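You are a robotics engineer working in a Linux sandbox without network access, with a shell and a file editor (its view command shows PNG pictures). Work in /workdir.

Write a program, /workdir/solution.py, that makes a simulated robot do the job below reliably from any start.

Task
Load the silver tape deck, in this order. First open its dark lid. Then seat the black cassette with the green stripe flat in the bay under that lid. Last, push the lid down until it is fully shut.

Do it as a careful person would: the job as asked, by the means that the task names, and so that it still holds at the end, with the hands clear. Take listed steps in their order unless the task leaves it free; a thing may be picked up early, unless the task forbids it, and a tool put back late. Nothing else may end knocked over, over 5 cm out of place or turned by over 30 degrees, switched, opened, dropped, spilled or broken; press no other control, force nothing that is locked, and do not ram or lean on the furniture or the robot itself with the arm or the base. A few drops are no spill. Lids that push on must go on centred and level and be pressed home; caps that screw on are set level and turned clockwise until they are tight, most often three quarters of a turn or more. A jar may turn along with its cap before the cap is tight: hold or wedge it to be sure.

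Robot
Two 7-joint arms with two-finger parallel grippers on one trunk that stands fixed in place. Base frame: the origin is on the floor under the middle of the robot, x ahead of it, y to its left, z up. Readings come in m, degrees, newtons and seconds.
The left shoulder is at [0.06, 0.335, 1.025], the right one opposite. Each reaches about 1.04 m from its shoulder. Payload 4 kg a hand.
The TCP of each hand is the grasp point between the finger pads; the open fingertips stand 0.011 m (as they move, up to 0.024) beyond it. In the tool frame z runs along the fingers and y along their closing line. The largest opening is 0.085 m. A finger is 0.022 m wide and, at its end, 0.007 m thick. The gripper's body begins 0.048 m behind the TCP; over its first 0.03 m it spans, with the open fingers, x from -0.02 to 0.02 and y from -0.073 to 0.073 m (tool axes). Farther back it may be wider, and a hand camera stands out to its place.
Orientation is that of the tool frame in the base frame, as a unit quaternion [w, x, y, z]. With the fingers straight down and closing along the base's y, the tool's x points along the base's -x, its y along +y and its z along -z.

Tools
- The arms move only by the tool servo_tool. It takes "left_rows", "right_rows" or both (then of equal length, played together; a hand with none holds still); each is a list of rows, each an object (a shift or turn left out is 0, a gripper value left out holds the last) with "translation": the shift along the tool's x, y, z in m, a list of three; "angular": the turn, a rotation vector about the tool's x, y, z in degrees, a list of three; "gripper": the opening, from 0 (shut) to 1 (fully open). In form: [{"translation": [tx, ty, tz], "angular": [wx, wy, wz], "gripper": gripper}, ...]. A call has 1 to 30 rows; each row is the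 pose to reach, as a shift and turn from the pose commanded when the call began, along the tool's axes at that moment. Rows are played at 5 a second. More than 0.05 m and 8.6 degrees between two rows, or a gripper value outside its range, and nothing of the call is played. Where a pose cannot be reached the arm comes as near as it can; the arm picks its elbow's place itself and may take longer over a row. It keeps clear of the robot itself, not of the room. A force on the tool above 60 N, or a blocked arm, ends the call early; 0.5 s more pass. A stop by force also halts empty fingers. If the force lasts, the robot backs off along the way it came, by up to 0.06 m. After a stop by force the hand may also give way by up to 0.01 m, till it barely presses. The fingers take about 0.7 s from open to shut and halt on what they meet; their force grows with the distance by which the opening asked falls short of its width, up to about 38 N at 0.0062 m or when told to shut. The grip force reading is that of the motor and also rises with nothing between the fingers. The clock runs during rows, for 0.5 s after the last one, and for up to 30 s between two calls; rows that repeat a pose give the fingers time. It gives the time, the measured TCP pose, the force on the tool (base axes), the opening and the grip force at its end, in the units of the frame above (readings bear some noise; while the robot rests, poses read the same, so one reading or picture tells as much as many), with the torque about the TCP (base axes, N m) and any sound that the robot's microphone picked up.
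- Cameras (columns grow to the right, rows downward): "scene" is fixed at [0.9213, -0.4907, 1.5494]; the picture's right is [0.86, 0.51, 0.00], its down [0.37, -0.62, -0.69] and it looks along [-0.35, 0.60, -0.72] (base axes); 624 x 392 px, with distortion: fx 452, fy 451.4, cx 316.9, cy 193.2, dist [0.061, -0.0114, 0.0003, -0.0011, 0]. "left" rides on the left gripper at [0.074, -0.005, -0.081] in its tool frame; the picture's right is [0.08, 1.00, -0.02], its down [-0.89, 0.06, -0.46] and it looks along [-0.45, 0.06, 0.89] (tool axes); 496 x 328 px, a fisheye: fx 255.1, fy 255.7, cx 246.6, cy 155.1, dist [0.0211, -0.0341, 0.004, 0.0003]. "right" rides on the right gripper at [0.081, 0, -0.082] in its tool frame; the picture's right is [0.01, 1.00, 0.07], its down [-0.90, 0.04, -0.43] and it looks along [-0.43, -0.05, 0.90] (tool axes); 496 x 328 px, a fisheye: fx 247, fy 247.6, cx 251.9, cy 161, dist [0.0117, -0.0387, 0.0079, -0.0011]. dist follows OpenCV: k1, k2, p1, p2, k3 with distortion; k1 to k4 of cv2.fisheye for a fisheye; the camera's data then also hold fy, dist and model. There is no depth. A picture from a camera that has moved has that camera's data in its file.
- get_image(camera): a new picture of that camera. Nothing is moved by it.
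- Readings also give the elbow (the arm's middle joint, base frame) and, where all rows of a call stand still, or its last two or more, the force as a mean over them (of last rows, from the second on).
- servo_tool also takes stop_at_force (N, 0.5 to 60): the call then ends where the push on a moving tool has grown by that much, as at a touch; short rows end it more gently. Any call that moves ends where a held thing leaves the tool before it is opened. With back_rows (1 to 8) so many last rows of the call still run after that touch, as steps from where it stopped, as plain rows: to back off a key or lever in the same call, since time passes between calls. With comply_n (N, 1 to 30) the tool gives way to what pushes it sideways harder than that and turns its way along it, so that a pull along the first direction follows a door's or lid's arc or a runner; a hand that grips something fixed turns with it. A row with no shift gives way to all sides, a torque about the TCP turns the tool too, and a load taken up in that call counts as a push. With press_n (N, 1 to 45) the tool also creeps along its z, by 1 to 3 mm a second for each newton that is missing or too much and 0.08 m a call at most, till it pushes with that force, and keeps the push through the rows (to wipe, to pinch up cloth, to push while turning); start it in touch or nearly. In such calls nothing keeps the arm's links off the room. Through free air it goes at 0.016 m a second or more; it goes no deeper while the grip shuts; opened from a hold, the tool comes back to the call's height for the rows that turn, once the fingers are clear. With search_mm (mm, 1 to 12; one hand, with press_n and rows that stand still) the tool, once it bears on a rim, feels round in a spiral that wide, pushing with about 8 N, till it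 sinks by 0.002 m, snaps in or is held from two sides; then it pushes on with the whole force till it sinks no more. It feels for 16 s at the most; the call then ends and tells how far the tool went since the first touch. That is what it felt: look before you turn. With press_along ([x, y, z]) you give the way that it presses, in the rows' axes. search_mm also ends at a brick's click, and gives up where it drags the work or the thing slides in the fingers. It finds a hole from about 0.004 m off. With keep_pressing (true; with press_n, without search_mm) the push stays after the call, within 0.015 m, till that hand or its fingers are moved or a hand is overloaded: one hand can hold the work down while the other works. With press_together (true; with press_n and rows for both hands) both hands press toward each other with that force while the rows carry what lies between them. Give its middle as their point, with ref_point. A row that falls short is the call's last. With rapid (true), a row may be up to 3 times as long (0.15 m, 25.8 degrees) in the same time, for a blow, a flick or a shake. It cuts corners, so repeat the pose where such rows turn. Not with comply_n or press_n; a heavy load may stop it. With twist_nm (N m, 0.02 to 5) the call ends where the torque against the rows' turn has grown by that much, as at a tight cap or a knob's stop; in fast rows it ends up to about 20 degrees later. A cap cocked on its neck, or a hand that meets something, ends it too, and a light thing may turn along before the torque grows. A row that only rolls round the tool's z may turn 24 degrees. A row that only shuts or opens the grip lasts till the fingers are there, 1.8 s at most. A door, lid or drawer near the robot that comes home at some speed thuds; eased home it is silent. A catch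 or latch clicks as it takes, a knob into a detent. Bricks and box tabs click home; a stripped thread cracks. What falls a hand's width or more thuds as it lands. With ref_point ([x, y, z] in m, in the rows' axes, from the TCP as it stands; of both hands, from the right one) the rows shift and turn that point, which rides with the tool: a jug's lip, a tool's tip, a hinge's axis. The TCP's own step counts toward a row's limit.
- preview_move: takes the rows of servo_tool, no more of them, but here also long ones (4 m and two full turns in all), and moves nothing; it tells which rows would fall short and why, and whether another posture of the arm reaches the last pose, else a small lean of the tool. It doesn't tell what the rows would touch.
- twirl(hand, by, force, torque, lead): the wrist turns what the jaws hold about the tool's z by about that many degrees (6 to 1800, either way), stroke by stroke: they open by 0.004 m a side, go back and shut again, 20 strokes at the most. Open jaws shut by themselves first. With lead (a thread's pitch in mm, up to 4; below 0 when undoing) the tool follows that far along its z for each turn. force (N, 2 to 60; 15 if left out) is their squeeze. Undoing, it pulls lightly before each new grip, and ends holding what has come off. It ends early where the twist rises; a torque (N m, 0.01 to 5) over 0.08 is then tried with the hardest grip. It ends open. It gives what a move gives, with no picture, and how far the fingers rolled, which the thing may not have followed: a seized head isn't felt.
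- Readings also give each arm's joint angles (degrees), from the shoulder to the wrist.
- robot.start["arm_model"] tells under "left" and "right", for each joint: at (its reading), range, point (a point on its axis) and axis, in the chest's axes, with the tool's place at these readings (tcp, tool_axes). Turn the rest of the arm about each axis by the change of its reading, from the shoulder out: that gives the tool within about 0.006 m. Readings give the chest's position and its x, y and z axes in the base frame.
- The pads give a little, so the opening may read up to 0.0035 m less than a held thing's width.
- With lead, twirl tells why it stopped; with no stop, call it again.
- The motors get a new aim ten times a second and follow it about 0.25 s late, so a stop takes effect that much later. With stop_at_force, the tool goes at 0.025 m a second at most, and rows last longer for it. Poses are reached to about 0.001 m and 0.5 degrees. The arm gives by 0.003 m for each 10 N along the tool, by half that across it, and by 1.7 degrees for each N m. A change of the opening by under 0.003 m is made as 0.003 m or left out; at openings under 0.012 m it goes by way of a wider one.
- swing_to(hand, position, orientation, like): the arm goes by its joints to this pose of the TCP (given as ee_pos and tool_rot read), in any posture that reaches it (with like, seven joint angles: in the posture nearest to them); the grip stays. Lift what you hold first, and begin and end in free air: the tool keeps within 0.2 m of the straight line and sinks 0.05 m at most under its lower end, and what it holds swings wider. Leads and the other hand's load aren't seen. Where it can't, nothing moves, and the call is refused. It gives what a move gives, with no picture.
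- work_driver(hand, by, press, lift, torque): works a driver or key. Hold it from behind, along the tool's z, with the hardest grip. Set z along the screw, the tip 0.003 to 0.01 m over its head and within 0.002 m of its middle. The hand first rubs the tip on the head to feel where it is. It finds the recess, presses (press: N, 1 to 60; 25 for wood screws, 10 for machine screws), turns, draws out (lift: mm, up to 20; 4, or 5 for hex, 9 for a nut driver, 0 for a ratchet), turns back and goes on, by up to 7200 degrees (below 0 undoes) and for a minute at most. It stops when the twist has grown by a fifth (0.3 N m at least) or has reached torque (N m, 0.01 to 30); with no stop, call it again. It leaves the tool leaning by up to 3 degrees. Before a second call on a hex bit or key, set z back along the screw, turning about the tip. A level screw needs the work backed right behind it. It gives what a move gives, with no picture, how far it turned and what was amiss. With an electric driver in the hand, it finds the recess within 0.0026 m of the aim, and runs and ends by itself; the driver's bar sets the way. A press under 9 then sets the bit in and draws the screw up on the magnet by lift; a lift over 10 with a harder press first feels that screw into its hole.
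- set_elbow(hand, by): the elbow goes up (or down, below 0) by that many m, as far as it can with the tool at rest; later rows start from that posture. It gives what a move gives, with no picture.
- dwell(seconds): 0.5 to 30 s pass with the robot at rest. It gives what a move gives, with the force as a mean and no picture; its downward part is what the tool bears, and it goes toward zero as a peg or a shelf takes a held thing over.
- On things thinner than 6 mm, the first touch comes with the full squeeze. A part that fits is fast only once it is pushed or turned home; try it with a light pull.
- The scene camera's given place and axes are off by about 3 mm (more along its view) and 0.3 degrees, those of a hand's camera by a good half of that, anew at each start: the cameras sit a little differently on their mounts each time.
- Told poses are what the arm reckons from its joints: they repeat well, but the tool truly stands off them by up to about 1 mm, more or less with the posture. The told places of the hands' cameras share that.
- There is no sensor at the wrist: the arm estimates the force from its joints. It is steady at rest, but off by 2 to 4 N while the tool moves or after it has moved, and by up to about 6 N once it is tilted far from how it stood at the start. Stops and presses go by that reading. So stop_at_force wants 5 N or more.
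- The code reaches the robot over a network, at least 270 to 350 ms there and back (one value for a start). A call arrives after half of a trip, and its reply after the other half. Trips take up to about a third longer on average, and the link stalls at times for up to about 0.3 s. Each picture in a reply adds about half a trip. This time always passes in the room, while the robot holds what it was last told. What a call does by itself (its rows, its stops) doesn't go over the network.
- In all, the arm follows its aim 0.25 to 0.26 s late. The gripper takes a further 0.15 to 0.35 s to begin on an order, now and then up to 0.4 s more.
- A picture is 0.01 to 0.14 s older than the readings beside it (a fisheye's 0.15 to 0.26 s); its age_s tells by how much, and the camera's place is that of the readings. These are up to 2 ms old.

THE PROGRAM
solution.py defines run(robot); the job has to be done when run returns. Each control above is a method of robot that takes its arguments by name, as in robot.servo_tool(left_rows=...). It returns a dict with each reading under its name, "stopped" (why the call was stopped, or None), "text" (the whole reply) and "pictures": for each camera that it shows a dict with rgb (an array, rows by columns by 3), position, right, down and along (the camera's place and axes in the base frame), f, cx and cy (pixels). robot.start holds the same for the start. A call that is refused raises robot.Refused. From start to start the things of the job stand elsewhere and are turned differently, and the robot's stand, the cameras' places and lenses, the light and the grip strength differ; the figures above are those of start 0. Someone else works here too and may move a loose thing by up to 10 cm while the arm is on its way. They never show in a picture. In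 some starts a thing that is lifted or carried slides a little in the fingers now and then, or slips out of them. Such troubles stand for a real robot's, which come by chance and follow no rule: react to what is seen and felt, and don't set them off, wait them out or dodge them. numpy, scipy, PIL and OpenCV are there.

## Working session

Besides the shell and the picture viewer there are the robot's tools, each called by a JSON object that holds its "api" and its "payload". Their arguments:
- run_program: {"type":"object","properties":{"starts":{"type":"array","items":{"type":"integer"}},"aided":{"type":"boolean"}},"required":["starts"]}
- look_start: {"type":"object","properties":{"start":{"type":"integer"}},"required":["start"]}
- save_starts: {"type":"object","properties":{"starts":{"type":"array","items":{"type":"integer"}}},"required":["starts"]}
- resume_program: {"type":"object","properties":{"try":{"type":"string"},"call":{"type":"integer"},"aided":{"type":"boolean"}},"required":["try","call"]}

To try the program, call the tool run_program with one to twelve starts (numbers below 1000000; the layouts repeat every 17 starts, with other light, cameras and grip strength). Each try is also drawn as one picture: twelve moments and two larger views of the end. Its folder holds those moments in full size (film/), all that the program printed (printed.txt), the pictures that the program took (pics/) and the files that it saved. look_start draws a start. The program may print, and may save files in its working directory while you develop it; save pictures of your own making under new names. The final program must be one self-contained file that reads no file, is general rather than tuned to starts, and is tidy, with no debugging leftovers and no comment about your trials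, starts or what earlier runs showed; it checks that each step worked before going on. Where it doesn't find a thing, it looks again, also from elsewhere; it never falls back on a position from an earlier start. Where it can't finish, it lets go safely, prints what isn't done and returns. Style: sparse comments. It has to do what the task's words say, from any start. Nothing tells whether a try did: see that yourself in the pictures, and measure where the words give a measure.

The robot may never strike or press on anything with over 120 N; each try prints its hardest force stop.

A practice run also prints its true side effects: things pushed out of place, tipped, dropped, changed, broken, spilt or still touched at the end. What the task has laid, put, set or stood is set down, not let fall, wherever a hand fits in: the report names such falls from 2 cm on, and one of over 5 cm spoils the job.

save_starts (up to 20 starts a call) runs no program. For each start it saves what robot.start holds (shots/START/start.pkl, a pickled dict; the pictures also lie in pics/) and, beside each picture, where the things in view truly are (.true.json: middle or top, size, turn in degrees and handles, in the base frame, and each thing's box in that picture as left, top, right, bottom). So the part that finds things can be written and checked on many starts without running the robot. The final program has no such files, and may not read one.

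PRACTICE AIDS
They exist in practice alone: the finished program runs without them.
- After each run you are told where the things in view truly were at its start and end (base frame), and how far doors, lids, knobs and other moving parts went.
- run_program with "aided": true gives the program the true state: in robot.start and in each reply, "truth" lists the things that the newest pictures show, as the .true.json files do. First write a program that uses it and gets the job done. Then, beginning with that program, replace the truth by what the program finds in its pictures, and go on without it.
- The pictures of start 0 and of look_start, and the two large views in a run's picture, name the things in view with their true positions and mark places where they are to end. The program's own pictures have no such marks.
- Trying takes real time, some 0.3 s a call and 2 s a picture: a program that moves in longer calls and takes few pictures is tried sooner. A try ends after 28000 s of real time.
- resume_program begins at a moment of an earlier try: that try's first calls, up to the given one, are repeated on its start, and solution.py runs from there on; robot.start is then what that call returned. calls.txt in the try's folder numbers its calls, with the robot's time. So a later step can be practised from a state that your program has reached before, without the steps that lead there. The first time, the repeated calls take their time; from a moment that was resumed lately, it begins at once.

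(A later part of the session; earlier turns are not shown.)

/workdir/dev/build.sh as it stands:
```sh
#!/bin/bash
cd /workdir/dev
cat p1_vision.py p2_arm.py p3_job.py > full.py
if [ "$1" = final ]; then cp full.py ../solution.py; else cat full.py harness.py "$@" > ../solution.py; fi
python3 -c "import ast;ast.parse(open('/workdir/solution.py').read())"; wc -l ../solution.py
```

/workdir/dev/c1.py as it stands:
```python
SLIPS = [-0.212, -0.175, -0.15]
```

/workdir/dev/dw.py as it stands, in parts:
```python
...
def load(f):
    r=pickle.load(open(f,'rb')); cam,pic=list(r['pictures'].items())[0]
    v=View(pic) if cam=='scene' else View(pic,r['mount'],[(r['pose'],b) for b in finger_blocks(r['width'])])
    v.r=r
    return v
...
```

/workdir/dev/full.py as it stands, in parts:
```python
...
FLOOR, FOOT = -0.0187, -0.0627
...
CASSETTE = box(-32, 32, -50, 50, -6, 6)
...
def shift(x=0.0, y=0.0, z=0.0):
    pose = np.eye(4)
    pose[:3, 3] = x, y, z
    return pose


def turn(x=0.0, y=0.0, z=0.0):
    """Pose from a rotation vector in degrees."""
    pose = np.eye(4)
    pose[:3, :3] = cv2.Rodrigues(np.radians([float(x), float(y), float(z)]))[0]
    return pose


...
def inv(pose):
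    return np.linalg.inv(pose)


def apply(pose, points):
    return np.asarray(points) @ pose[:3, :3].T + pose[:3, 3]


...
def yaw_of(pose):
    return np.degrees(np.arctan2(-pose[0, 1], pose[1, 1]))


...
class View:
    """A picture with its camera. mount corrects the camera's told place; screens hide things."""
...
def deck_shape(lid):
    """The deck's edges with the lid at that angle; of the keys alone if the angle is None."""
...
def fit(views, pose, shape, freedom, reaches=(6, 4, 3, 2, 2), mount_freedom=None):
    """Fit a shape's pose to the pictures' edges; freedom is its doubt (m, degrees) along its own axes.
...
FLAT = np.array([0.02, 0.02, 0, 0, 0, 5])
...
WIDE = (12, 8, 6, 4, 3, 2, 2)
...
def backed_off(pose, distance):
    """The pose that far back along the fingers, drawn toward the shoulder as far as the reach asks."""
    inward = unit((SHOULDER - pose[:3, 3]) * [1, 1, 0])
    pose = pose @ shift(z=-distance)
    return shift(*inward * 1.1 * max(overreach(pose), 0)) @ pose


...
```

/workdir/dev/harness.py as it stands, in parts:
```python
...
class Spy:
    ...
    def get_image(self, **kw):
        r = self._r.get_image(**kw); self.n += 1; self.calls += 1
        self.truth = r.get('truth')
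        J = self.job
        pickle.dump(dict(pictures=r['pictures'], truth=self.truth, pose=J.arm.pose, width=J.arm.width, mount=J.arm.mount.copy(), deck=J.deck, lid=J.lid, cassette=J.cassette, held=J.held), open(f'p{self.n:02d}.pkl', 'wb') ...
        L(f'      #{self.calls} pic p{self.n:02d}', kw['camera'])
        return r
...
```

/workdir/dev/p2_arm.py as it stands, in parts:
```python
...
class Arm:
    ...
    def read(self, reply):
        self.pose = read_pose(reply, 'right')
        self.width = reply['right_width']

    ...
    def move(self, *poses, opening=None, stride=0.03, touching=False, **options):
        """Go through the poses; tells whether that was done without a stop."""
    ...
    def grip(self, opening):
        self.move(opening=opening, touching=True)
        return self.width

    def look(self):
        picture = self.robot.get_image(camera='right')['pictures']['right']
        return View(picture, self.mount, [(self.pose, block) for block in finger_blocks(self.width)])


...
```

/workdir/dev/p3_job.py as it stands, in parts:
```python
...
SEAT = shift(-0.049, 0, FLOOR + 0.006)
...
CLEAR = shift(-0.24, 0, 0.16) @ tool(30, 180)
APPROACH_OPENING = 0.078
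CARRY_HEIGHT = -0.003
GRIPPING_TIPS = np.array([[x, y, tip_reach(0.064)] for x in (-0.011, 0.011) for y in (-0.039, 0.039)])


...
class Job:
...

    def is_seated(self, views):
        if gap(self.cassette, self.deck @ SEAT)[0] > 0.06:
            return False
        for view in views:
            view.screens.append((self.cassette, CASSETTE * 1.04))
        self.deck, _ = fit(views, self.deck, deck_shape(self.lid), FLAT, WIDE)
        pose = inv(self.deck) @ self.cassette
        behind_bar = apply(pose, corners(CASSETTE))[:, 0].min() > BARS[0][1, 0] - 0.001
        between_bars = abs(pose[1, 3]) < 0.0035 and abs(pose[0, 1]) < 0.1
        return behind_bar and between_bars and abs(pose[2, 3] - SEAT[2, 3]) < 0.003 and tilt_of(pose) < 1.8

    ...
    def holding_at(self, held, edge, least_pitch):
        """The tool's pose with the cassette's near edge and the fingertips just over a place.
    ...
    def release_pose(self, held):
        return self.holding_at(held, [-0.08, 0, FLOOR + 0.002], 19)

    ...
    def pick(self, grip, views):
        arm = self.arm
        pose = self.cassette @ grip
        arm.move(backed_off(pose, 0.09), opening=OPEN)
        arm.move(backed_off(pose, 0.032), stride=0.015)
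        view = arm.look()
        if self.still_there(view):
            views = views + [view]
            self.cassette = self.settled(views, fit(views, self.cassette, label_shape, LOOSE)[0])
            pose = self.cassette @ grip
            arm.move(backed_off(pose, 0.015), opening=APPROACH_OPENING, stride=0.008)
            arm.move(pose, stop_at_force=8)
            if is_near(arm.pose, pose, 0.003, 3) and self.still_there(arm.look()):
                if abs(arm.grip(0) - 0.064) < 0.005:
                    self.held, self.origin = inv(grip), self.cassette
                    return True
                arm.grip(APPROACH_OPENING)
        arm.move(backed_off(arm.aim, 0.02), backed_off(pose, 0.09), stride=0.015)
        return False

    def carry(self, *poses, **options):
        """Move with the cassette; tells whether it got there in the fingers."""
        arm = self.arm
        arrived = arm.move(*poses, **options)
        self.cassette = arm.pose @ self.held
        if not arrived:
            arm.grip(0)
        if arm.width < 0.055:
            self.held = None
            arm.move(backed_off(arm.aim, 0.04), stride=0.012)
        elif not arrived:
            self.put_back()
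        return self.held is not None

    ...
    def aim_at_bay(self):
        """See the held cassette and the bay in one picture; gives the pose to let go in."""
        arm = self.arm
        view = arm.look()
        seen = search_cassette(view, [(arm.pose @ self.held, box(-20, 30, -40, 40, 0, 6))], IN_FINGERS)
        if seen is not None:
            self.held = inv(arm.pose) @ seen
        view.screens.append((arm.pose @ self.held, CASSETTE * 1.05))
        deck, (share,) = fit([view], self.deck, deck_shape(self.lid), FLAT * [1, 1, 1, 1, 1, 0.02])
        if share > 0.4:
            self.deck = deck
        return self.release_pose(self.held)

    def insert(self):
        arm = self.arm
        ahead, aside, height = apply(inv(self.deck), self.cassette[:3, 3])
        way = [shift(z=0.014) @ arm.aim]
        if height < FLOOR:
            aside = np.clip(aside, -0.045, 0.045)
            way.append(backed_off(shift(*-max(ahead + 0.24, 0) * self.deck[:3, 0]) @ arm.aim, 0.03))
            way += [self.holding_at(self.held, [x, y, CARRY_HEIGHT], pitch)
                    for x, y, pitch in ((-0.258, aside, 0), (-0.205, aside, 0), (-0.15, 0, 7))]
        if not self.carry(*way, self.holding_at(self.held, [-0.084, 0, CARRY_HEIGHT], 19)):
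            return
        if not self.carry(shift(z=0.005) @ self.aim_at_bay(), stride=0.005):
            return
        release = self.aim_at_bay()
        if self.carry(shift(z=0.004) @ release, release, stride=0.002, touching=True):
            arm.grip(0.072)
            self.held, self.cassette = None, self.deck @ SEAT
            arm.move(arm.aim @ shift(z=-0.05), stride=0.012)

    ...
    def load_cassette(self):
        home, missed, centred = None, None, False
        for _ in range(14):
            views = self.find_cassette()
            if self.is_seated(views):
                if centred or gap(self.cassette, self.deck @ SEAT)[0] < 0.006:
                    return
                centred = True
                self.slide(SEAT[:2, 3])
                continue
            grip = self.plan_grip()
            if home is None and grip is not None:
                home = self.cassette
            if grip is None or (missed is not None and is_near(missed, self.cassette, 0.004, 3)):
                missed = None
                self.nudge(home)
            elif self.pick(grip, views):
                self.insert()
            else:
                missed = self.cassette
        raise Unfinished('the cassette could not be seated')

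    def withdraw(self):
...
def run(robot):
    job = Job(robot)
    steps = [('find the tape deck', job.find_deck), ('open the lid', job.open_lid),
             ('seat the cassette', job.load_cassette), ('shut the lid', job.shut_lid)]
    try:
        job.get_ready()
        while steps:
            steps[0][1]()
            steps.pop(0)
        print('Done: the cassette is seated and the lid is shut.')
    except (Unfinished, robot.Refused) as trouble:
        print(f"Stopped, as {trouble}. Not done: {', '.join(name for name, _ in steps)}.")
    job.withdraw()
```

```bash
cd /workdir; grep '^< ' runs/022_start14/log.txt | grep -v measure_c | sed 's/cas \[.*rel \[/rel [/' | cut -c1-175 | tail -13; sed -n '/#112 /,/#132 /p' runs/022_start14/log.txt | grep -v '^>\|^<\|pic' | cut -c1-130
```

```text
< is_seated False deck [ 855.1 -237.   857.6] -6.5 lid 98.25 ERR [ 0.1 -1.  -0.4] true 97.6 rel [-251.1   82.6  -57.2] 13.3 tilt 0.0 ERR [ 1.  -0.4 -0.6] tilt 0
< pick True deck [ 855.1 -237.   857.6] -6.5 lid 98.25 ERR [ 0.1 -1.  -0.4] true 97.6 rel [-251.6   82.7  -56.5] 13.3 tilt 0.0 ERR [ 0.6 -0.6  0.2] tilt 0 held [ 0.  -0.  13.5
< insert None deck [ 855.1 -237.   857.6] -6.5 lid 98.25 ERR [ 0.1 -1.  -0.4] true 97.6 rel [-150.7   25.9    4.9] -0.2 tilt 3.0 ERR [ 94.3 -68.2  61.5] tilt 0
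< is_seated False deck [ 855.1 -237.   857.6] -6.5 lid 98.25 ERR [ 0.1 -1.  -0.4] true 97.6 rel [-121.4   29.    -7.7] 3.4 tilt 8.2 ERR [ 0.8 -1.4 -1.1] tilt 8
< pick True deck [ 855.1 -237.   857.6] -6.5 lid 98.25 ERR [ 0.1 -1.  -0.4] true 97.6 rel [-122.    29.1   -6.8] 3.3 tilt 8.7 ERR [-0.3 -1.3  0.5] tilt 8 held [ 0.  -0.  13.7]
< aim_at_bay * deck [ 855.1 -237.   857.6] -6.5 lid 98.25 ERR [-5.9 -0.  -0.4] true 97.6 rel [-53.8  -0.2  15.9] 0.0 tilt 13.1 ERR [ 0.8 -1.7 -0.2] tilt 14 held [-0.4  0.6 15.
< aim_at_bay * deck [ 855.1 -237.   857.6] -6.5 lid 98.25 ERR [-5.9 -0.  -0.4] true 97.6 rel [-50.6   0.2   5.4] -0.1 tilt 14.0 ERR [ 0.5 -1.2 -0.9] tilt 14 held [-0.6  0.3 15
< insert None deck [ 855.1 -237.   857.6] -6.5 lid 98.25 ERR [-5.9 -0.  -0.4] true 97.6 rel [-49.    0.  -12.7] 0.0 tilt 0.0 ERR [  2.5  -1.5 -19.1] tilt 14
< is_seated False deck [ 861.1 -237.1  857.6] -8.9 lid 98.25 ERR [ 0.1 -0.1 -0.4] true 97.6 rel [-51.3  -2.8 -10.7] -0.1 tilt 4.6 ERR [ 1.  -0.9 -1.1] tilt 5
< slide None deck [ 861.1 -237.1  857.6] -8.9 lid 98.25 ERR [ 0.1 -0.1 -0.4] true 97.6 rel [-51.3  -2.8 -10.7] -0.1 tilt 4.6 ERR [ 1.  -0.9 -1.1] tilt 5
< is_seated True deck [ 861.  -237.3  857.6] -8.9 lid 98.25 ERR [ 0.  -0.3 -0.4] true 97.6 rel [-51.   -2.1 -13. ] -0.1 tilt 0.2 ERR [ 1.3 -1.4 -0.4] tilt 0
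< inspect_deck None deck [ 860.8 -237.2  857.6] -8.9 lid 0.25 ERR [-0.2 -0.2 -0.4] true -0.0 rel [-50.7  -2.1 -13. ] -0.1 tilt 0.2 ERR [ 1.3 -1.4 -0.4] tilt 0
< shut_lid None deck [ 860.8 -237.2  857.6] -8.9 lid 0.25 ERR [-0.2 -0.2 -0.4] true -0.0 rel [-50.7  -2.1 -13. ] -0.1 tilt 0.2 ERR [ 1.3 -1.4 -0.4] tilt 0
      #113 t241.6 servo_tool 5 [0.8002, -0.2304, 0.8735] F [0.8, 0.1, 4.0] w 0.0646 90.6 q [ 22  58  33  53 -29  57  88] 
      #114 t243.1 servo_tool 1 [0.8002, -0.2303, 0.8721] F [1.1, 0.1, 2.7] w 0.073 0.0 q [ 22  58  33  53 -29  56  88] 
      #115 t245.2 servo_tool 6 [0.7838, -0.2298, 0.9196] F [1.7, 0.4, 0.8] w 0.073 0.1 q [ 23  53  34  54 -27  60  88] 
      #116 t246.9 servo_tool 3 [0.7258, -0.222, 0.9292] F [1.5, 0.0, 2.0] w 0.0851 0.1 q [ 36  41  39  84 -29  34  93] 
      #118 t249.8 servo_tool 2 [0.7258, -0.2228, 0.9327] F [1.7, -0.1, 1.3] w 0.0851 0.1 q [ 36  41  39  84 -29  34  93] 
      #120 t254.2 servo_tool 13 [0.7259, -0.2222, 0.9317] F [-0.2, 0.3, 2.4] w 0.0851 0.0 q [ 45  41  46 100 -67  11  37] 
      #122 t258.3 servo_tool 11 [0.8027, -0.2319, 0.8865] F [0.7, -1.4, 2.8] w 0.0 67.8 q [ 41  56  52  83 -64  24  24] 
      #123 t260.8 servo_tool 8 [0.8031, -0.2298, 0.8788] F [-0.7, -1.0, 8.5] w 0.0 83.7 q [ 40  56  50  83 -65  21  26] 
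      #124 t262.9 servo_tool 6 [0.8049, -0.2265, 0.8766] F [0.4, 0.5, 2.8] w 0.0 67.3 q [ 40  57  51  83 -65  22  24] 
      #125 t265.0 servo_tool 6 [0.805, -0.2266, 0.9165] F [0.4, -0.3, 1.4] w 0.0 66.8 q [ 42  55  56  81 -61  28  20] 
slide [-53  -1 -13] yaw 0 tilt 0
      #126 t268.9 servo_tool 13 [0.7324, -0.2207, 0.9319] F [1.5, -0.2, 1.7] w 0.0851 0.2 q [ 37  43  42  82 -30  36  90] 
      #128 t271.9 servo_tool 2 [0.7318, -0.2187, 0.9295] F [1.1, 0.4, 2.4] w 0.0851 0.0 q [ 38  43  42  82 -30  35  90] 
      #130 t276.3 servo_tool 13 [0.7323, -0.2193, 0.9296] F [0.1, -0.7, 2.1] w 0.0851 0.0 q [ 49  45  53  98 -68  16  32] 
      #132 t278.9 servo_tool 4 [0.7525, -0.2191, 1.0073] F [1.1, -0.6, 3.5] w 0.0 64.0 q [ 50  39  51  98 -68   5  36] 
```

```bash
cd /workdir/dev; python3 - <<'E'
s=open('p3_job.py').read()
s=s.replace("APPROACH_OPENING = 0.078\nCARRY_HEIGHT = -0.003\n","APPROACH_OPENING = 0.078\nHOLDING_OPENING = 0.054  # fingers that shut further would lengthen onto a dropped cassette\nCARRY_HEIGHT = 0.004\n")
s=s.replace("if abs(arm.grip(0) - 0.064) < 0.005:","if abs(arm.grip(HOLDING_OPENING) - 0.064) < 0.0045:")
s=s.replace("""        arrived = arm.move(*poses, **options)
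""","""        arrived = arm.width > 0.058 and arm.move(*poses, **options)
""")
s=s.replace("""            arm.grip(0)
        if arm.width < 0.055:""","""            arm.grip(HOLDING_OPENING)
        if arm.width < 0.058:""")
s=s.replace("self.holding_at(self.held, [-0.084, 0, CARRY_HEIGHT], 19)","self.holding_at(self.held, [-0.084, 0, 0], 19)")
old=s[s.index("    def is_seated("):s.index("        pose = inv(self.deck) @ self.cassette\n        behind_bar")]
new='''    def follow_deck(self, views, freedom, reaches):
        """Correct the deck's place by pictures in which the cassette may hide a part of it."""
        views = [View(view.picture, view.mount, view.screens + [(self.cassette, CASSETTE * 1.05)]) for view in views]
        deck, shares = fit(views, self.deck, deck_shape(self.lid), freedom, reaches)
        if min(shares) > 0.4:
            self.deck = deck

    def is_seated(self):
'''
s=s.replace(old,new)
old=s[s.index("        view.screens.append((arm.pose @ self.held, CASSETTE * 1.05))"):s.index("        return self.release_pose(self.held)")]
s=s.replace(old,"        self.follow_deck([view], FLAT * [1, 1, 1, 1, 1, 0.02], WIDE[2:])\n")
s=s.replace("            self.held = inv(arm.pose) @ seen\n","            self.cassette, self.held = seen, inv(arm.pose) @ seen\n")
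s=s.replace("            if self.is_seated(views):\n","            if self.origin is not None:\n                self.follow_deck(views, FLAT, WIDE)\n            if self.is_seated():\n")
open('p3_job.py','w').write(s)
s=open('p2_arm.py').read()
s=s.replace("""        picture = self.robot.get_image(camera='right')['pictures']['right']
        return View(picture, self.mount,""","""        reply = self.robot.get_image(camera='right')
        self.width = reply.get('right_width', self.width)
        return View(reply['pictures']['right'], self.mount,""")
open('p2_arm.py','w').write(s)
s=open('harness.py').read()
s=s.replace("""kw['camera'])""","""kw['camera'], r.get('right_width'))""")
open('harness.py','w').write(s)
E
echo "SLIPS = [-0.15, -0.125, -0.11, -0.058]" > c1.py; ./build.sh x3.py c1.py
cat > t7.py <<'E'
from dw import *
import re
for d in sorted(glob.glob('/workdir/runs/02[12]_*')+glob.glob('/workdir/runs/01[46]_*')):
    pics=[]
    for line in open(d+'/log.txt'):
        m=re.search(r'pic (p\d+)',line)
        if m: pics.append(m.group(1))
        if line.startswith('< measure_cassette *'):
            vs=[load(f'{d}/{p}.pkl') for p in pics[-2:]]; r=vs[1].r
            J=Job.__new__(Job); J.deck=r['deck']; J.lid=r['lid']
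            rel=np.array(re.search(r'rel \[(.*?)\] (\S+)',line).group(1).split(),float)/1000; yaw=float(re.search(r'rel \[(.*?)\] (\S+)',line).group(2))
            J.cassette=J.deck@shift(*rel)@turn(z=yaw); d0=J.deck; J.deck=d1=d0@shift(.005,-.002)@turn(z=2)
            J.follow_deck(vs,FLAT,WIDE)
            e=inv(d0@SEAT)@J.deck@SEAT
            print(d[-11:],np.round(rel*1000),'rejected' if J.deck is d1 else (e[:2,3]*1000,round(yaw_of(e),2)))
E
python3 t7.py | sed 's/np.float64//;s/array//'
```

```text
1124 ../solution.py
014_start10 [-310.  120.  -57.] (([-0.5, -0.8]), (-0.04))
014_start10 [-49.   0. -12.] (([ 0.7, -0.5]), (0.02))
014_start11 [-316.  124.  -57.] (([ 1. , -0.1]), (0.18))
014_start11 [-49.   1. -13.] (([ 0.6, -0.1]), (-0.01))
/014_start7 [-238.   84.  -57.] (([ 0.4, -0.4]), (0.02))
/014_start7 [-50.   0. -12.] (([0.5, 0.3]), (-0.01))
/014_start9 [-277.   85.  -57.] (([ 0.3, -0.2]), (-0.04))
/014_start9 [-305.  148.  -57.] (([ 0.6, -0.5]), (0.06))
/014_start9 [-49.   1. -13.] (([0.1, 0.1]), (-0.13))
016_start13 [-271.  146.  -56.] (([ 1.5, -0.4]), (0.23))
016_start13 [-48.  -1. -13.] (([ 0.7, -1. ]), (0.04))
016_start15 [-280.  100.  -57.] (([ 0.1, -0.4]), (0.12))
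016_start15 [-49.   1. -12.] (([0.2, 0.3]), (-0.02))
/021_start0 [-276.  114.  -56.] (([ 1.2, -0.8]), (-0.03))
/021_start0 [-206.   15.  -51.] (([ 0.5, -0.2]), (0.09))
/021_start0 [-228.   14.  -50.] (([ 0.7, -0.2]), (0.1))
/021_start0 [-201.    0.  -57.] (([ 0.6, -0. ]), (0.09))
/021_start0 [-225.    0.  -56.] (([0.8, 0. ]), (0.05))
/021_start0 [-241.    0.  -57.] (([-0. , -0.1]), (0.07))
/021_start0 [-92.  -0.  -8.] (([0.1, 0.2]), (0.11))
/021_start0 [-50.  -0. -13.] (([-0.1, -0.3]), (-0.04))
021_start12 [-276.  106.  -56.] (([ 0.4, -0.5]), (-0.07))
021_start12 [-275.  104.  -56.] (([ 0.7, -0.4]), (-0.14))
021_start12 [-207.   14.  -50.] (([ 0.5, -0.3]), (-0.06))
021_start12 [-221.   13.  -49.] (([ 0.7, -0.3]), (-0.04))
021_start12 [-190.    2.  -34.] (([ 0.4, -0.3]), (-0.05))
021_start12 [-95.   3.  -7.] (([-0.1,  0.2]), (0.1))
021_start12 [-147.    3.   -6.] (([ 0.2, -0.2]), (-0.08))
021_start12 [-65.  -2. -10.] (([-0.2, -0.3]), (-0.07))
021_start12 [-50.  -2. -12.] (([0., 0.]), (-0.08))
022_start14 [-325.  132.  -57.] (([1.2, 1.1]), (0.21))
022_start14 [-208.   44.  -57.] (([0.6, 0.3]), (0.02))
022_start14 [-240.   68.  -58.] (([0.6, 0.5]), (0.03))
022_start14 [-218.   62.  -57.] (([0.5, 0.5]), (-0.01))
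022_start14 [-251.   83.  -57.] (([0.7, 0.5]), (-0.01))
022_start14 [-121.   29.   -8.] (([0.3, 0.3]), (-0.13))
022_start14 [-45.  -0. -11.] (([ 5.6, -6.7]), (-2.49))
022_start14 [-51.  -2. -13.] (([-0.1, -0.1]), (-0.02))
022_start16 [-235.  104.  -57.] (([-1.1,  0. ]), (0.1))
022_start16 [-210.   47.  -57.] (([-1. , -0.2]), (0.04))
022_start16 [-226.   83.  -56.] (([-1. , -0.1]), (-0.0))
022_start16 [-254.   83.  -57.] (([-1.5, -0. ]), (0.08))
022_start16 [-215.   41.  -57.] (([-0.8, -0.2]), (0.01))
022_start16 [-227.   79.  -57.] (([-1., -0.]), (0.02))
022_start16 [-224.   58.  -57.] (([-0.8, -0.1]), (0.1))
022_start16 [-233.   96.  -57.] (([-1.1, -0.1]), (0.12))
022_start16 [-260.   96.  -57.] (([-1.4, -0.1]), (0.08))
022_start16 [-48.  -1. -13.] (([ 0.5, -0.3]), (-0.03))
```

{"api": "run_program", "payload": {"starts": [14,6], "aided": true}}

```text
start 14: the program ran to its end; ended at 239 s after 119 calls; force stops 0; side effects: cassette tape was let fall 2 cm into its place; picture: runs/023_start14/film.png
truly, at the start (base frame, m): tape deck lid middle [0.804, -0.231, 0.858], turned to -0.0 degrees (shut 0.0, open 100.0); cassette tape middle [0.546, -0.069, 0.801], turned -33.0 degrees; tape deck bay top [0.807, -0.231, 0.839], turned -96.0 degrees; cassette tape middle [0.578, -0.275, 0.801], turned -104.0 degrees; cactus middle [0.64, -0.461, 0.876], turned -48.0 degrees; yellow label record middle [0.613, 0.083, 0.796], turned -9.0 degrees; record player stop key middle [0.741, 0.028, 0.861], slid to -0.0 (shut 0.0, open 0.002); record player start key middle [0.746, 0.078, 0.861], slid to -0.0 (shut 0.0, open 0.002); tape deck stop key middle [0.71, -0.274, 0.842], slid to -0.0 (shut 0.0, open 0.003); tape deck fast forward key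 middle [0.715, -0.239, 0.842], slid to -0.0 (shut 0.0, open 0.003); tape deck play key middle [0.719, -0.203, 0.842], slid to -0.0 (shut 0.0, open 0.003)
truly, at the end (base frame, m): tape deck lid middle [0.811, -0.228, 0.858], turned to -0.0 degrees (shut 0.0, open 100.0); cassette tape middle [0.814, -0.227, 0.845], turned -99.0 degrees; tape deck bay top [0.814, -0.229, 0.839], turned -99.0 degrees; tape deck play key middle [0.727, -0.197, 0.842], slid to -0.0 (shut 0.0, open 0.003); tape deck fast forward key middle [0.721, -0.232, 0.842], slid to -0.0 (shut 0.0, open 0.003); tape deck rewind key middle [0.733, -0.161, 0.842], slid to -0.0 (shut 0.0, open 0.003); tape deck stop key middle [0.716, -0.268, 0.842], slid to -0.0 (shut 0.0, open 0.003); cassette tape middle [0.578, -0.275, 0.801], turned -104.0 degrees; tape deck middle [0.831, -0.232, 0.825], turned -99.0 degrees; record player stop key middle [0.741, 0.028, 0.861], slid to -0.0 (shut 0.0, open 0.002); cactus middle [0.64, -0.461, 0.876], turned -48.0 degrees; record player start key middle [0.746, 0.078, 0.861], slid to -0.0 (shut 0.0, open 0.002); archive bench slide top drawer middle [0.688, -0.238, 0.669], slid to 0.0 (shut 0.0, open 0.368); yellow label record middle [0.613, 0.083, 0.796], turned -9.0 degrees; slide scanner power switch middle [0.759, -0.497, 0.855], slid to 0.0 (shut 0.0, open 0.014); record player tone arm middle [0.903, 0.035, 0.899], turned to -0.0 degrees (shut 0.0, open 4.0)
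truly, parts that move: tape deck lid turns from 0 (shut) to 100 (open) degrees: -0 at the start, -0 to 98.1 on the way, -0 at the end; record player stop key slides from 0 (shut) to 2 (open) mm: -0 at the start, -0 to -0 on the way, -0 at the end; record player start key slides from 0 (shut) to 2 (open) mm: -0 at the start, -0 to -0 on the way, -0 at the end; tape deck stop key slides from 0 (shut) to 3 (open) mm: -0 at the start, -0 to -0 on the way, -0 at the end; tape deck fast forward key slides from 0 (shut) to 3 (open) mm: -0 at the start, -0 to -0 on the way, -0 at the end; tape deck play key slides from 0 (shut) to 3 (open) mm: -0 at the start, -0 to -0 on the way, -0 at the end; tape deck rewind key slides from 0 (shut) to 3 (open) mm: -0 at the start, -0 to -0 on the way, -0 at the end; archive bench slide top drawer slides from 0 (shut) to 368 (open) mm: 0 at the start, 0 to 0 on the way, 0 at the end
SLIP -0.15 [-149   29   -7] yaw 0 tilt 0
SLIP -0.125 [-123   21   -7] yaw 3 tilt 9
SLIP -0.11 [-100   14   -7] yaw 2 tilt 1
SLIP -0.058 [-58   1 -10] yaw 2 tilt 5
rake [-50   2 -13] yaw 0 tilt 0
Done: the cassette is seated and the lid is shut.
lift_tab push_lid_ pick+ insert pick+ insert pick+ insert pick+ insert rake is_seated+ shut_lid t 238.6 pics 33

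start 6: the program ran to its end; ended at 342 s after 172 calls; force stops 0; side effects: cassette tape was let fall 3 cm into its place; picture: runs/023_start6/film.png
truly, at the start (base frame, m): tape deck lid middle [0.857, 0.02, 0.856], turned to -0.0 degrees (shut 0.0, open 100.0); cassette tape middle [0.63, 0.089, 0.799], turned -174.0 degrees; tape deck bay top [0.861, 0.02, 0.837], turned -84.0 degrees; cactus middle [0.698, -0.228, 0.874], turned 163.0 degrees; cassette tape middle [0.647, -0.074, 0.799], turned -92.0 degrees; yellow label record middle [0.602, 0.283, 0.794], turned 4.0 degrees; record player stop key middle [0.739, 0.258, 0.859], slid to -0.0 (shut 0.0, open 0.002); record player start key middle [0.733, 0.308, 0.859], slid to -0.0 (shut 0.0, open 0.002)
truly, at the end (base frame, m): tape deck lid middle [0.857, 0.019, 0.856], turned to -0.0 degrees (shut 0.0, open 100.0); cassette tape middle [0.859, 0.02, 0.843], turned -84.0 degrees; tape deck bay top [0.86, 0.02, 0.837], turned -84.0 degrees; tape deck fast forward key middle [0.772, -0.008, 0.84], slid to -0.0 (shut 0.0, open 0.003); tape deck play key middle [0.768, 0.028, 0.84], slid to -0.0 (shut 0.0, open 0.003); tape deck stop key middle [0.776, -0.044, 0.84], slid to -0.0 (shut 0.0, open 0.003); tape deck rewind key middle [0.764, 0.063, 0.84], slid to -0.0 (shut 0.0, open 0.003); cassette tape middle [0.646, -0.076, 0.799], turned -93.0 degrees; lid middle [0.87, -0.165, 0.884], turned -25.0 degrees; cactus middle [0.698, -0.228, 0.874], turned 163.0 degrees; tape deck middle [0.877, 0.022, 0.823], turned -84.0 degrees; record player stop key middle [0.739, 0.258, 0.859], slid to -0.0 (shut 0.0, open 0.002); pill bottle middle [0.87, -0.165, 0.841], turned -25.0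 degrees; record player start key middle [0.733, 0.308, 0.859], slid to -0.0 (shut 0.0, open 0.002); archive bench slide top drawer middle [0.746, -0.013, 0.667], slid to 0.0 (shut 0.0, open 0.368); slide scanner power switch middle [0.873, -0.25, 0.853], slid to 0.0 (shut 0.0, open 0.014)
truly, parts that move: tape deck lid turns from 0 (shut) to 100 (open) degrees: -0 at the start, -0 to 97.3 on the way, -0 at the end; record player stop key slides from 0 (shut) to 2 (open) mm: -0 at the start, -0 to -0 on the way, -0 at the end; record player start key slides from 0 (shut) to 2 (open) mm: -0 at the start, -0 to -0 on the way, -0 at the end; tape deck fast forward key slides from 0 (shut) to 3 (open) mm: -0 at the start, -0 to -0 on the way, -0 at the end; tape deck play key slides from 0 (shut) to 3 (open) mm: -0 at the start, -0 to -0 on the way, -0 at the end; tape deck stop key slides from 0 (shut) to 3 (open) mm: -0 at the start, -0 to -0 on the way, -0 at the end; tape deck rewind key slides from 0 (shut) to 3 (open) mm: -0 at the start, -0 to -0 on the way, -0 at the end; archive bench slide top drawer slides from 0 (shut) to 368 (open) mm: 0 at the start, 0 to 0 on the way, 0 at the end
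slide [-234  118  -57] yaw -90 tilt 0
SLIP -0.15 [-223   27  -57] yaw -13 tilt 0
slide [-247   60  -57] yaw -13 tilt 0
SLIP -0.125 [-122   -1   -7] yaw 0 tilt 10
rake [-143   -3   -7] yaw 0 tilt 0
SLIP -0.11 [-110   -3   -7] yaw 0 tilt 1
rake [-146   -1   -7] yaw 0 tilt 0
SLIP -0.058 [-57  -1 -10] yaw 5 tilt 5
rake [-50   1 -13] yaw 0 tilt 0
Done: the cassette is seated and the lid is shut.
lift_tab push_lid_ pick- slide pick+ insert slide pick+ insert rake pick+ insert rake pick+ insert rake is_seated+ shut_lid t 342.2 pics 49
```

```bash
cd /workdir/dev; python3 - <<'E'
s=open('p3_job.py').read()
old=s[s.index("    def insert(self):"):s.index("        if not self.carry(shift(z=0.005) @ self.aim_at_bay()")]
new='''    def way_to_bay(self):
        """Poses that take the held cassette low over the deck's front and keys."""
        start = self.arm.aim
        ahead, aside, height = apply(inv(self.deck), self.cassette[:3, 3])
        stations = [(-0.15, 0, CARRY_HEIGHT, 7), (-0.084, 0, 0, 19)]
        back = np.zeros(3)
        if height < FLOOR:
            stations = [(x, np.clip(aside, -0.045, 0.045), CARRY_HEIGHT, 0) for x in (-0.258, -0.205)] + stations
            back = -max(ahead + 0.24, 0) * self.deck[:3, 0]
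        return [shift(z=0.014) @ start, backed_off(shift(*back) @ start, 0.028),
                *(self.holding_at(self.held, edge, pitch) for *edge, pitch in stations)]

    def insert(self):
        arm = self.arm
        if not self.carry(*self.way_to_bay()):
            return
'''
s=s.replace(old,new)
s=s.replace("""    job.withdraw()
""","""    try:
        job.withdraw()
    except robot.Refused as trouble:
        print(f'Not done: drawing the hand back ({trouble}).')
""")
open('p3_job.py','w').write(s)
E
echo "SLIPS = [-0.125, -0.195, -0.135]" > c1.py; ./build.sh x3.py c1.py; awk 'length>120{print FILENAME": "FNR}' full.py; python3 -m pyflakes full.py 2>&1 | head; python3 - <<'E'
import re
s=open('/workdir/dev/full.py').read()
for n in set(re.findall(r'def (\w+)',s)+re.findall(r'^([A-Z_]+)\b',s,re.M)):
    if len(re.findall(r'\b'+n+r'\b',s))<2: print('unused',n)
E
```

```text
1132 ../solution.py
python3.13: No module named pyflakes
unused run
```

{"api": "run_program", "payload": {"starts": [14], "aided": true}}

```text
start 14: the program ran to its end; ended at 225 s after 112 calls; force stops 0; side effects: none; picture: runs/024_start14/film.png
truly, at the start (base frame, m): tape deck lid middle [0.804, -0.231, 0.858], turned to -0.0 degrees (shut 0.0, open 100.0); cassette tape middle [0.546, -0.069, 0.801], turned -33.0 degrees; tape deck bay top [0.807, -0.231, 0.839], turned -96.0 degrees; cassette tape middle [0.578, -0.275, 0.801], turned -104.0 degrees; cactus middle [0.64, -0.461, 0.876], turned -48.0 degrees; yellow label record middle [0.613, 0.083, 0.796], turned -9.0 degrees; record player stop key middle [0.741, 0.028, 0.861], slid to -0.0 (shut 0.0, open 0.002); record player start key middle [0.746, 0.078, 0.861], slid to -0.0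 (shut 0.0, open 0.002); tape deck stop key middle [0.71, -0.274, 0.842], slid to -0.0 (shut 0.0, open 0.003); tape deck fast forward key middle [0.715, -0.239, 0.842], slid to -0.0 (shut 0.0, open 0.003); tape deck play key middle [0.719, -0.203, 0.842], slid to -0.0 (shut 0.0, open 0.003)
truly, at the end (base frame, m): tape deck lid middle [0.803, -0.231, 0.858], turned to -0.0 degrees (shut 0.0, open 100.0); cassette tape middle [0.805, -0.23, 0.845], turned -97.0 degrees; tape deck bay top [0.807, -0.231, 0.839], turned -97.0 degrees; tape deck play key middle [0.718, -0.203, 0.842], slid to -0.0 (shut 0.0, open 0.003); tape deck fast forward key middle [0.714, -0.238, 0.842], slid to -0.0 (shut 0.0, open 0.003); tape deck rewind key middle [0.722, -0.167, 0.842], slid to -0.0 (shut 0.0, open 0.003); tape deck stop key middle [0.71, -0.274, 0.842], slid to -0.0 (shut 0.0, open 0.003); cassette tape middle [0.578, -0.275, 0.801], turned -104.0 degrees; tape deck middle [0.824, -0.233, 0.825], turned -97.0 degrees; cactus middle [0.64, -0.461, 0.876], turned -48.0 degrees; record player stop key middle [0.741, 0.028, 0.861], slid to -0.0 (shut 0.0, open 0.002); record player start key middle [0.746, 0.078, 0.861], slid to -0.0 (shut 0.0, open 0.002); archive bench slide top drawer middle [0.688, -0.238, 0.669], slid to 0.0 (shut 0.0, open 0.368); slide scanner power switch middle [0.759, -0.497, 0.855], slid to 0.0 (shut 0.0, open 0.014); yellow label record middle [0.613, 0.083, 0.796], turned -9.0 degrees; record player tone arm middle [0.903, 0.035, 0.899], turned to -0.0 degrees (shut 0.0, open 4.0)
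truly, parts that move: tape deck lid turns from 0 (shut) to 100 (open) degrees: -0 at the start, -0 to 98.3 on the way, -0 at the end; record player stop key slides from 0 (shut) to 2 (open) mm: -0 at the start, -0 to -0 on the way, -0 at the end; record player start key slides from 0 (shut) to 2 (open) mm: -0 at the start, -0 to -0 on the way, -0 at the end; tape deck stop key slides from 0 (shut) to 3 (open) mm: -0 at the start, -0 to -0 on the way, -0 at the end; tape deck fast forward key slides from 0 (shut) to 3 (open) mm: -0 at the start, -0 to -0 on the way, -0 at the end; tape deck play key slides from 0 (shut) to 3 (open) mm: -0 at the start, -0 to -0 on the way, -0 at the end; tape deck rewind key slides from 0 (shut) to 3 (open) mm: -0 at the start, -0 to -0 on the way, -0 at the end; archive bench slide top drawer slides from 0 (shut) to 368 (open) mm: 0 at the start, 0 to 0 on the way, 0 at the end
SLIP -0.125 [-124    9   -6] yaw 0 tilt 10
SLIP -0.195 [-123    8   -6] yaw -1 tilt 10
SLIP -0.135 [-120    7   -6] yaw 0 tilt 1
Done: the cassette is seated and the lid is shut.
lift_tab push_lid_ pick+ insert pick+ insert pick+ insert pick+ insert is_seated+ shut_lid t 225.2 pics 32
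```

```bash
cd /workdir; dev/build.sh final; grep -n "open(\|pickle\|truth\|print(" solution.py
```

```text
1021 ../solution.py
1015:        print('Done: the cassette is seated and the lid is shut.')
1017:        print(f"Stopped, as {trouble}. Not done: {', '.join(name for name, _ in steps)}.")
1021:        print(f'Not done: drawing the hand back ({trouble}).')
```

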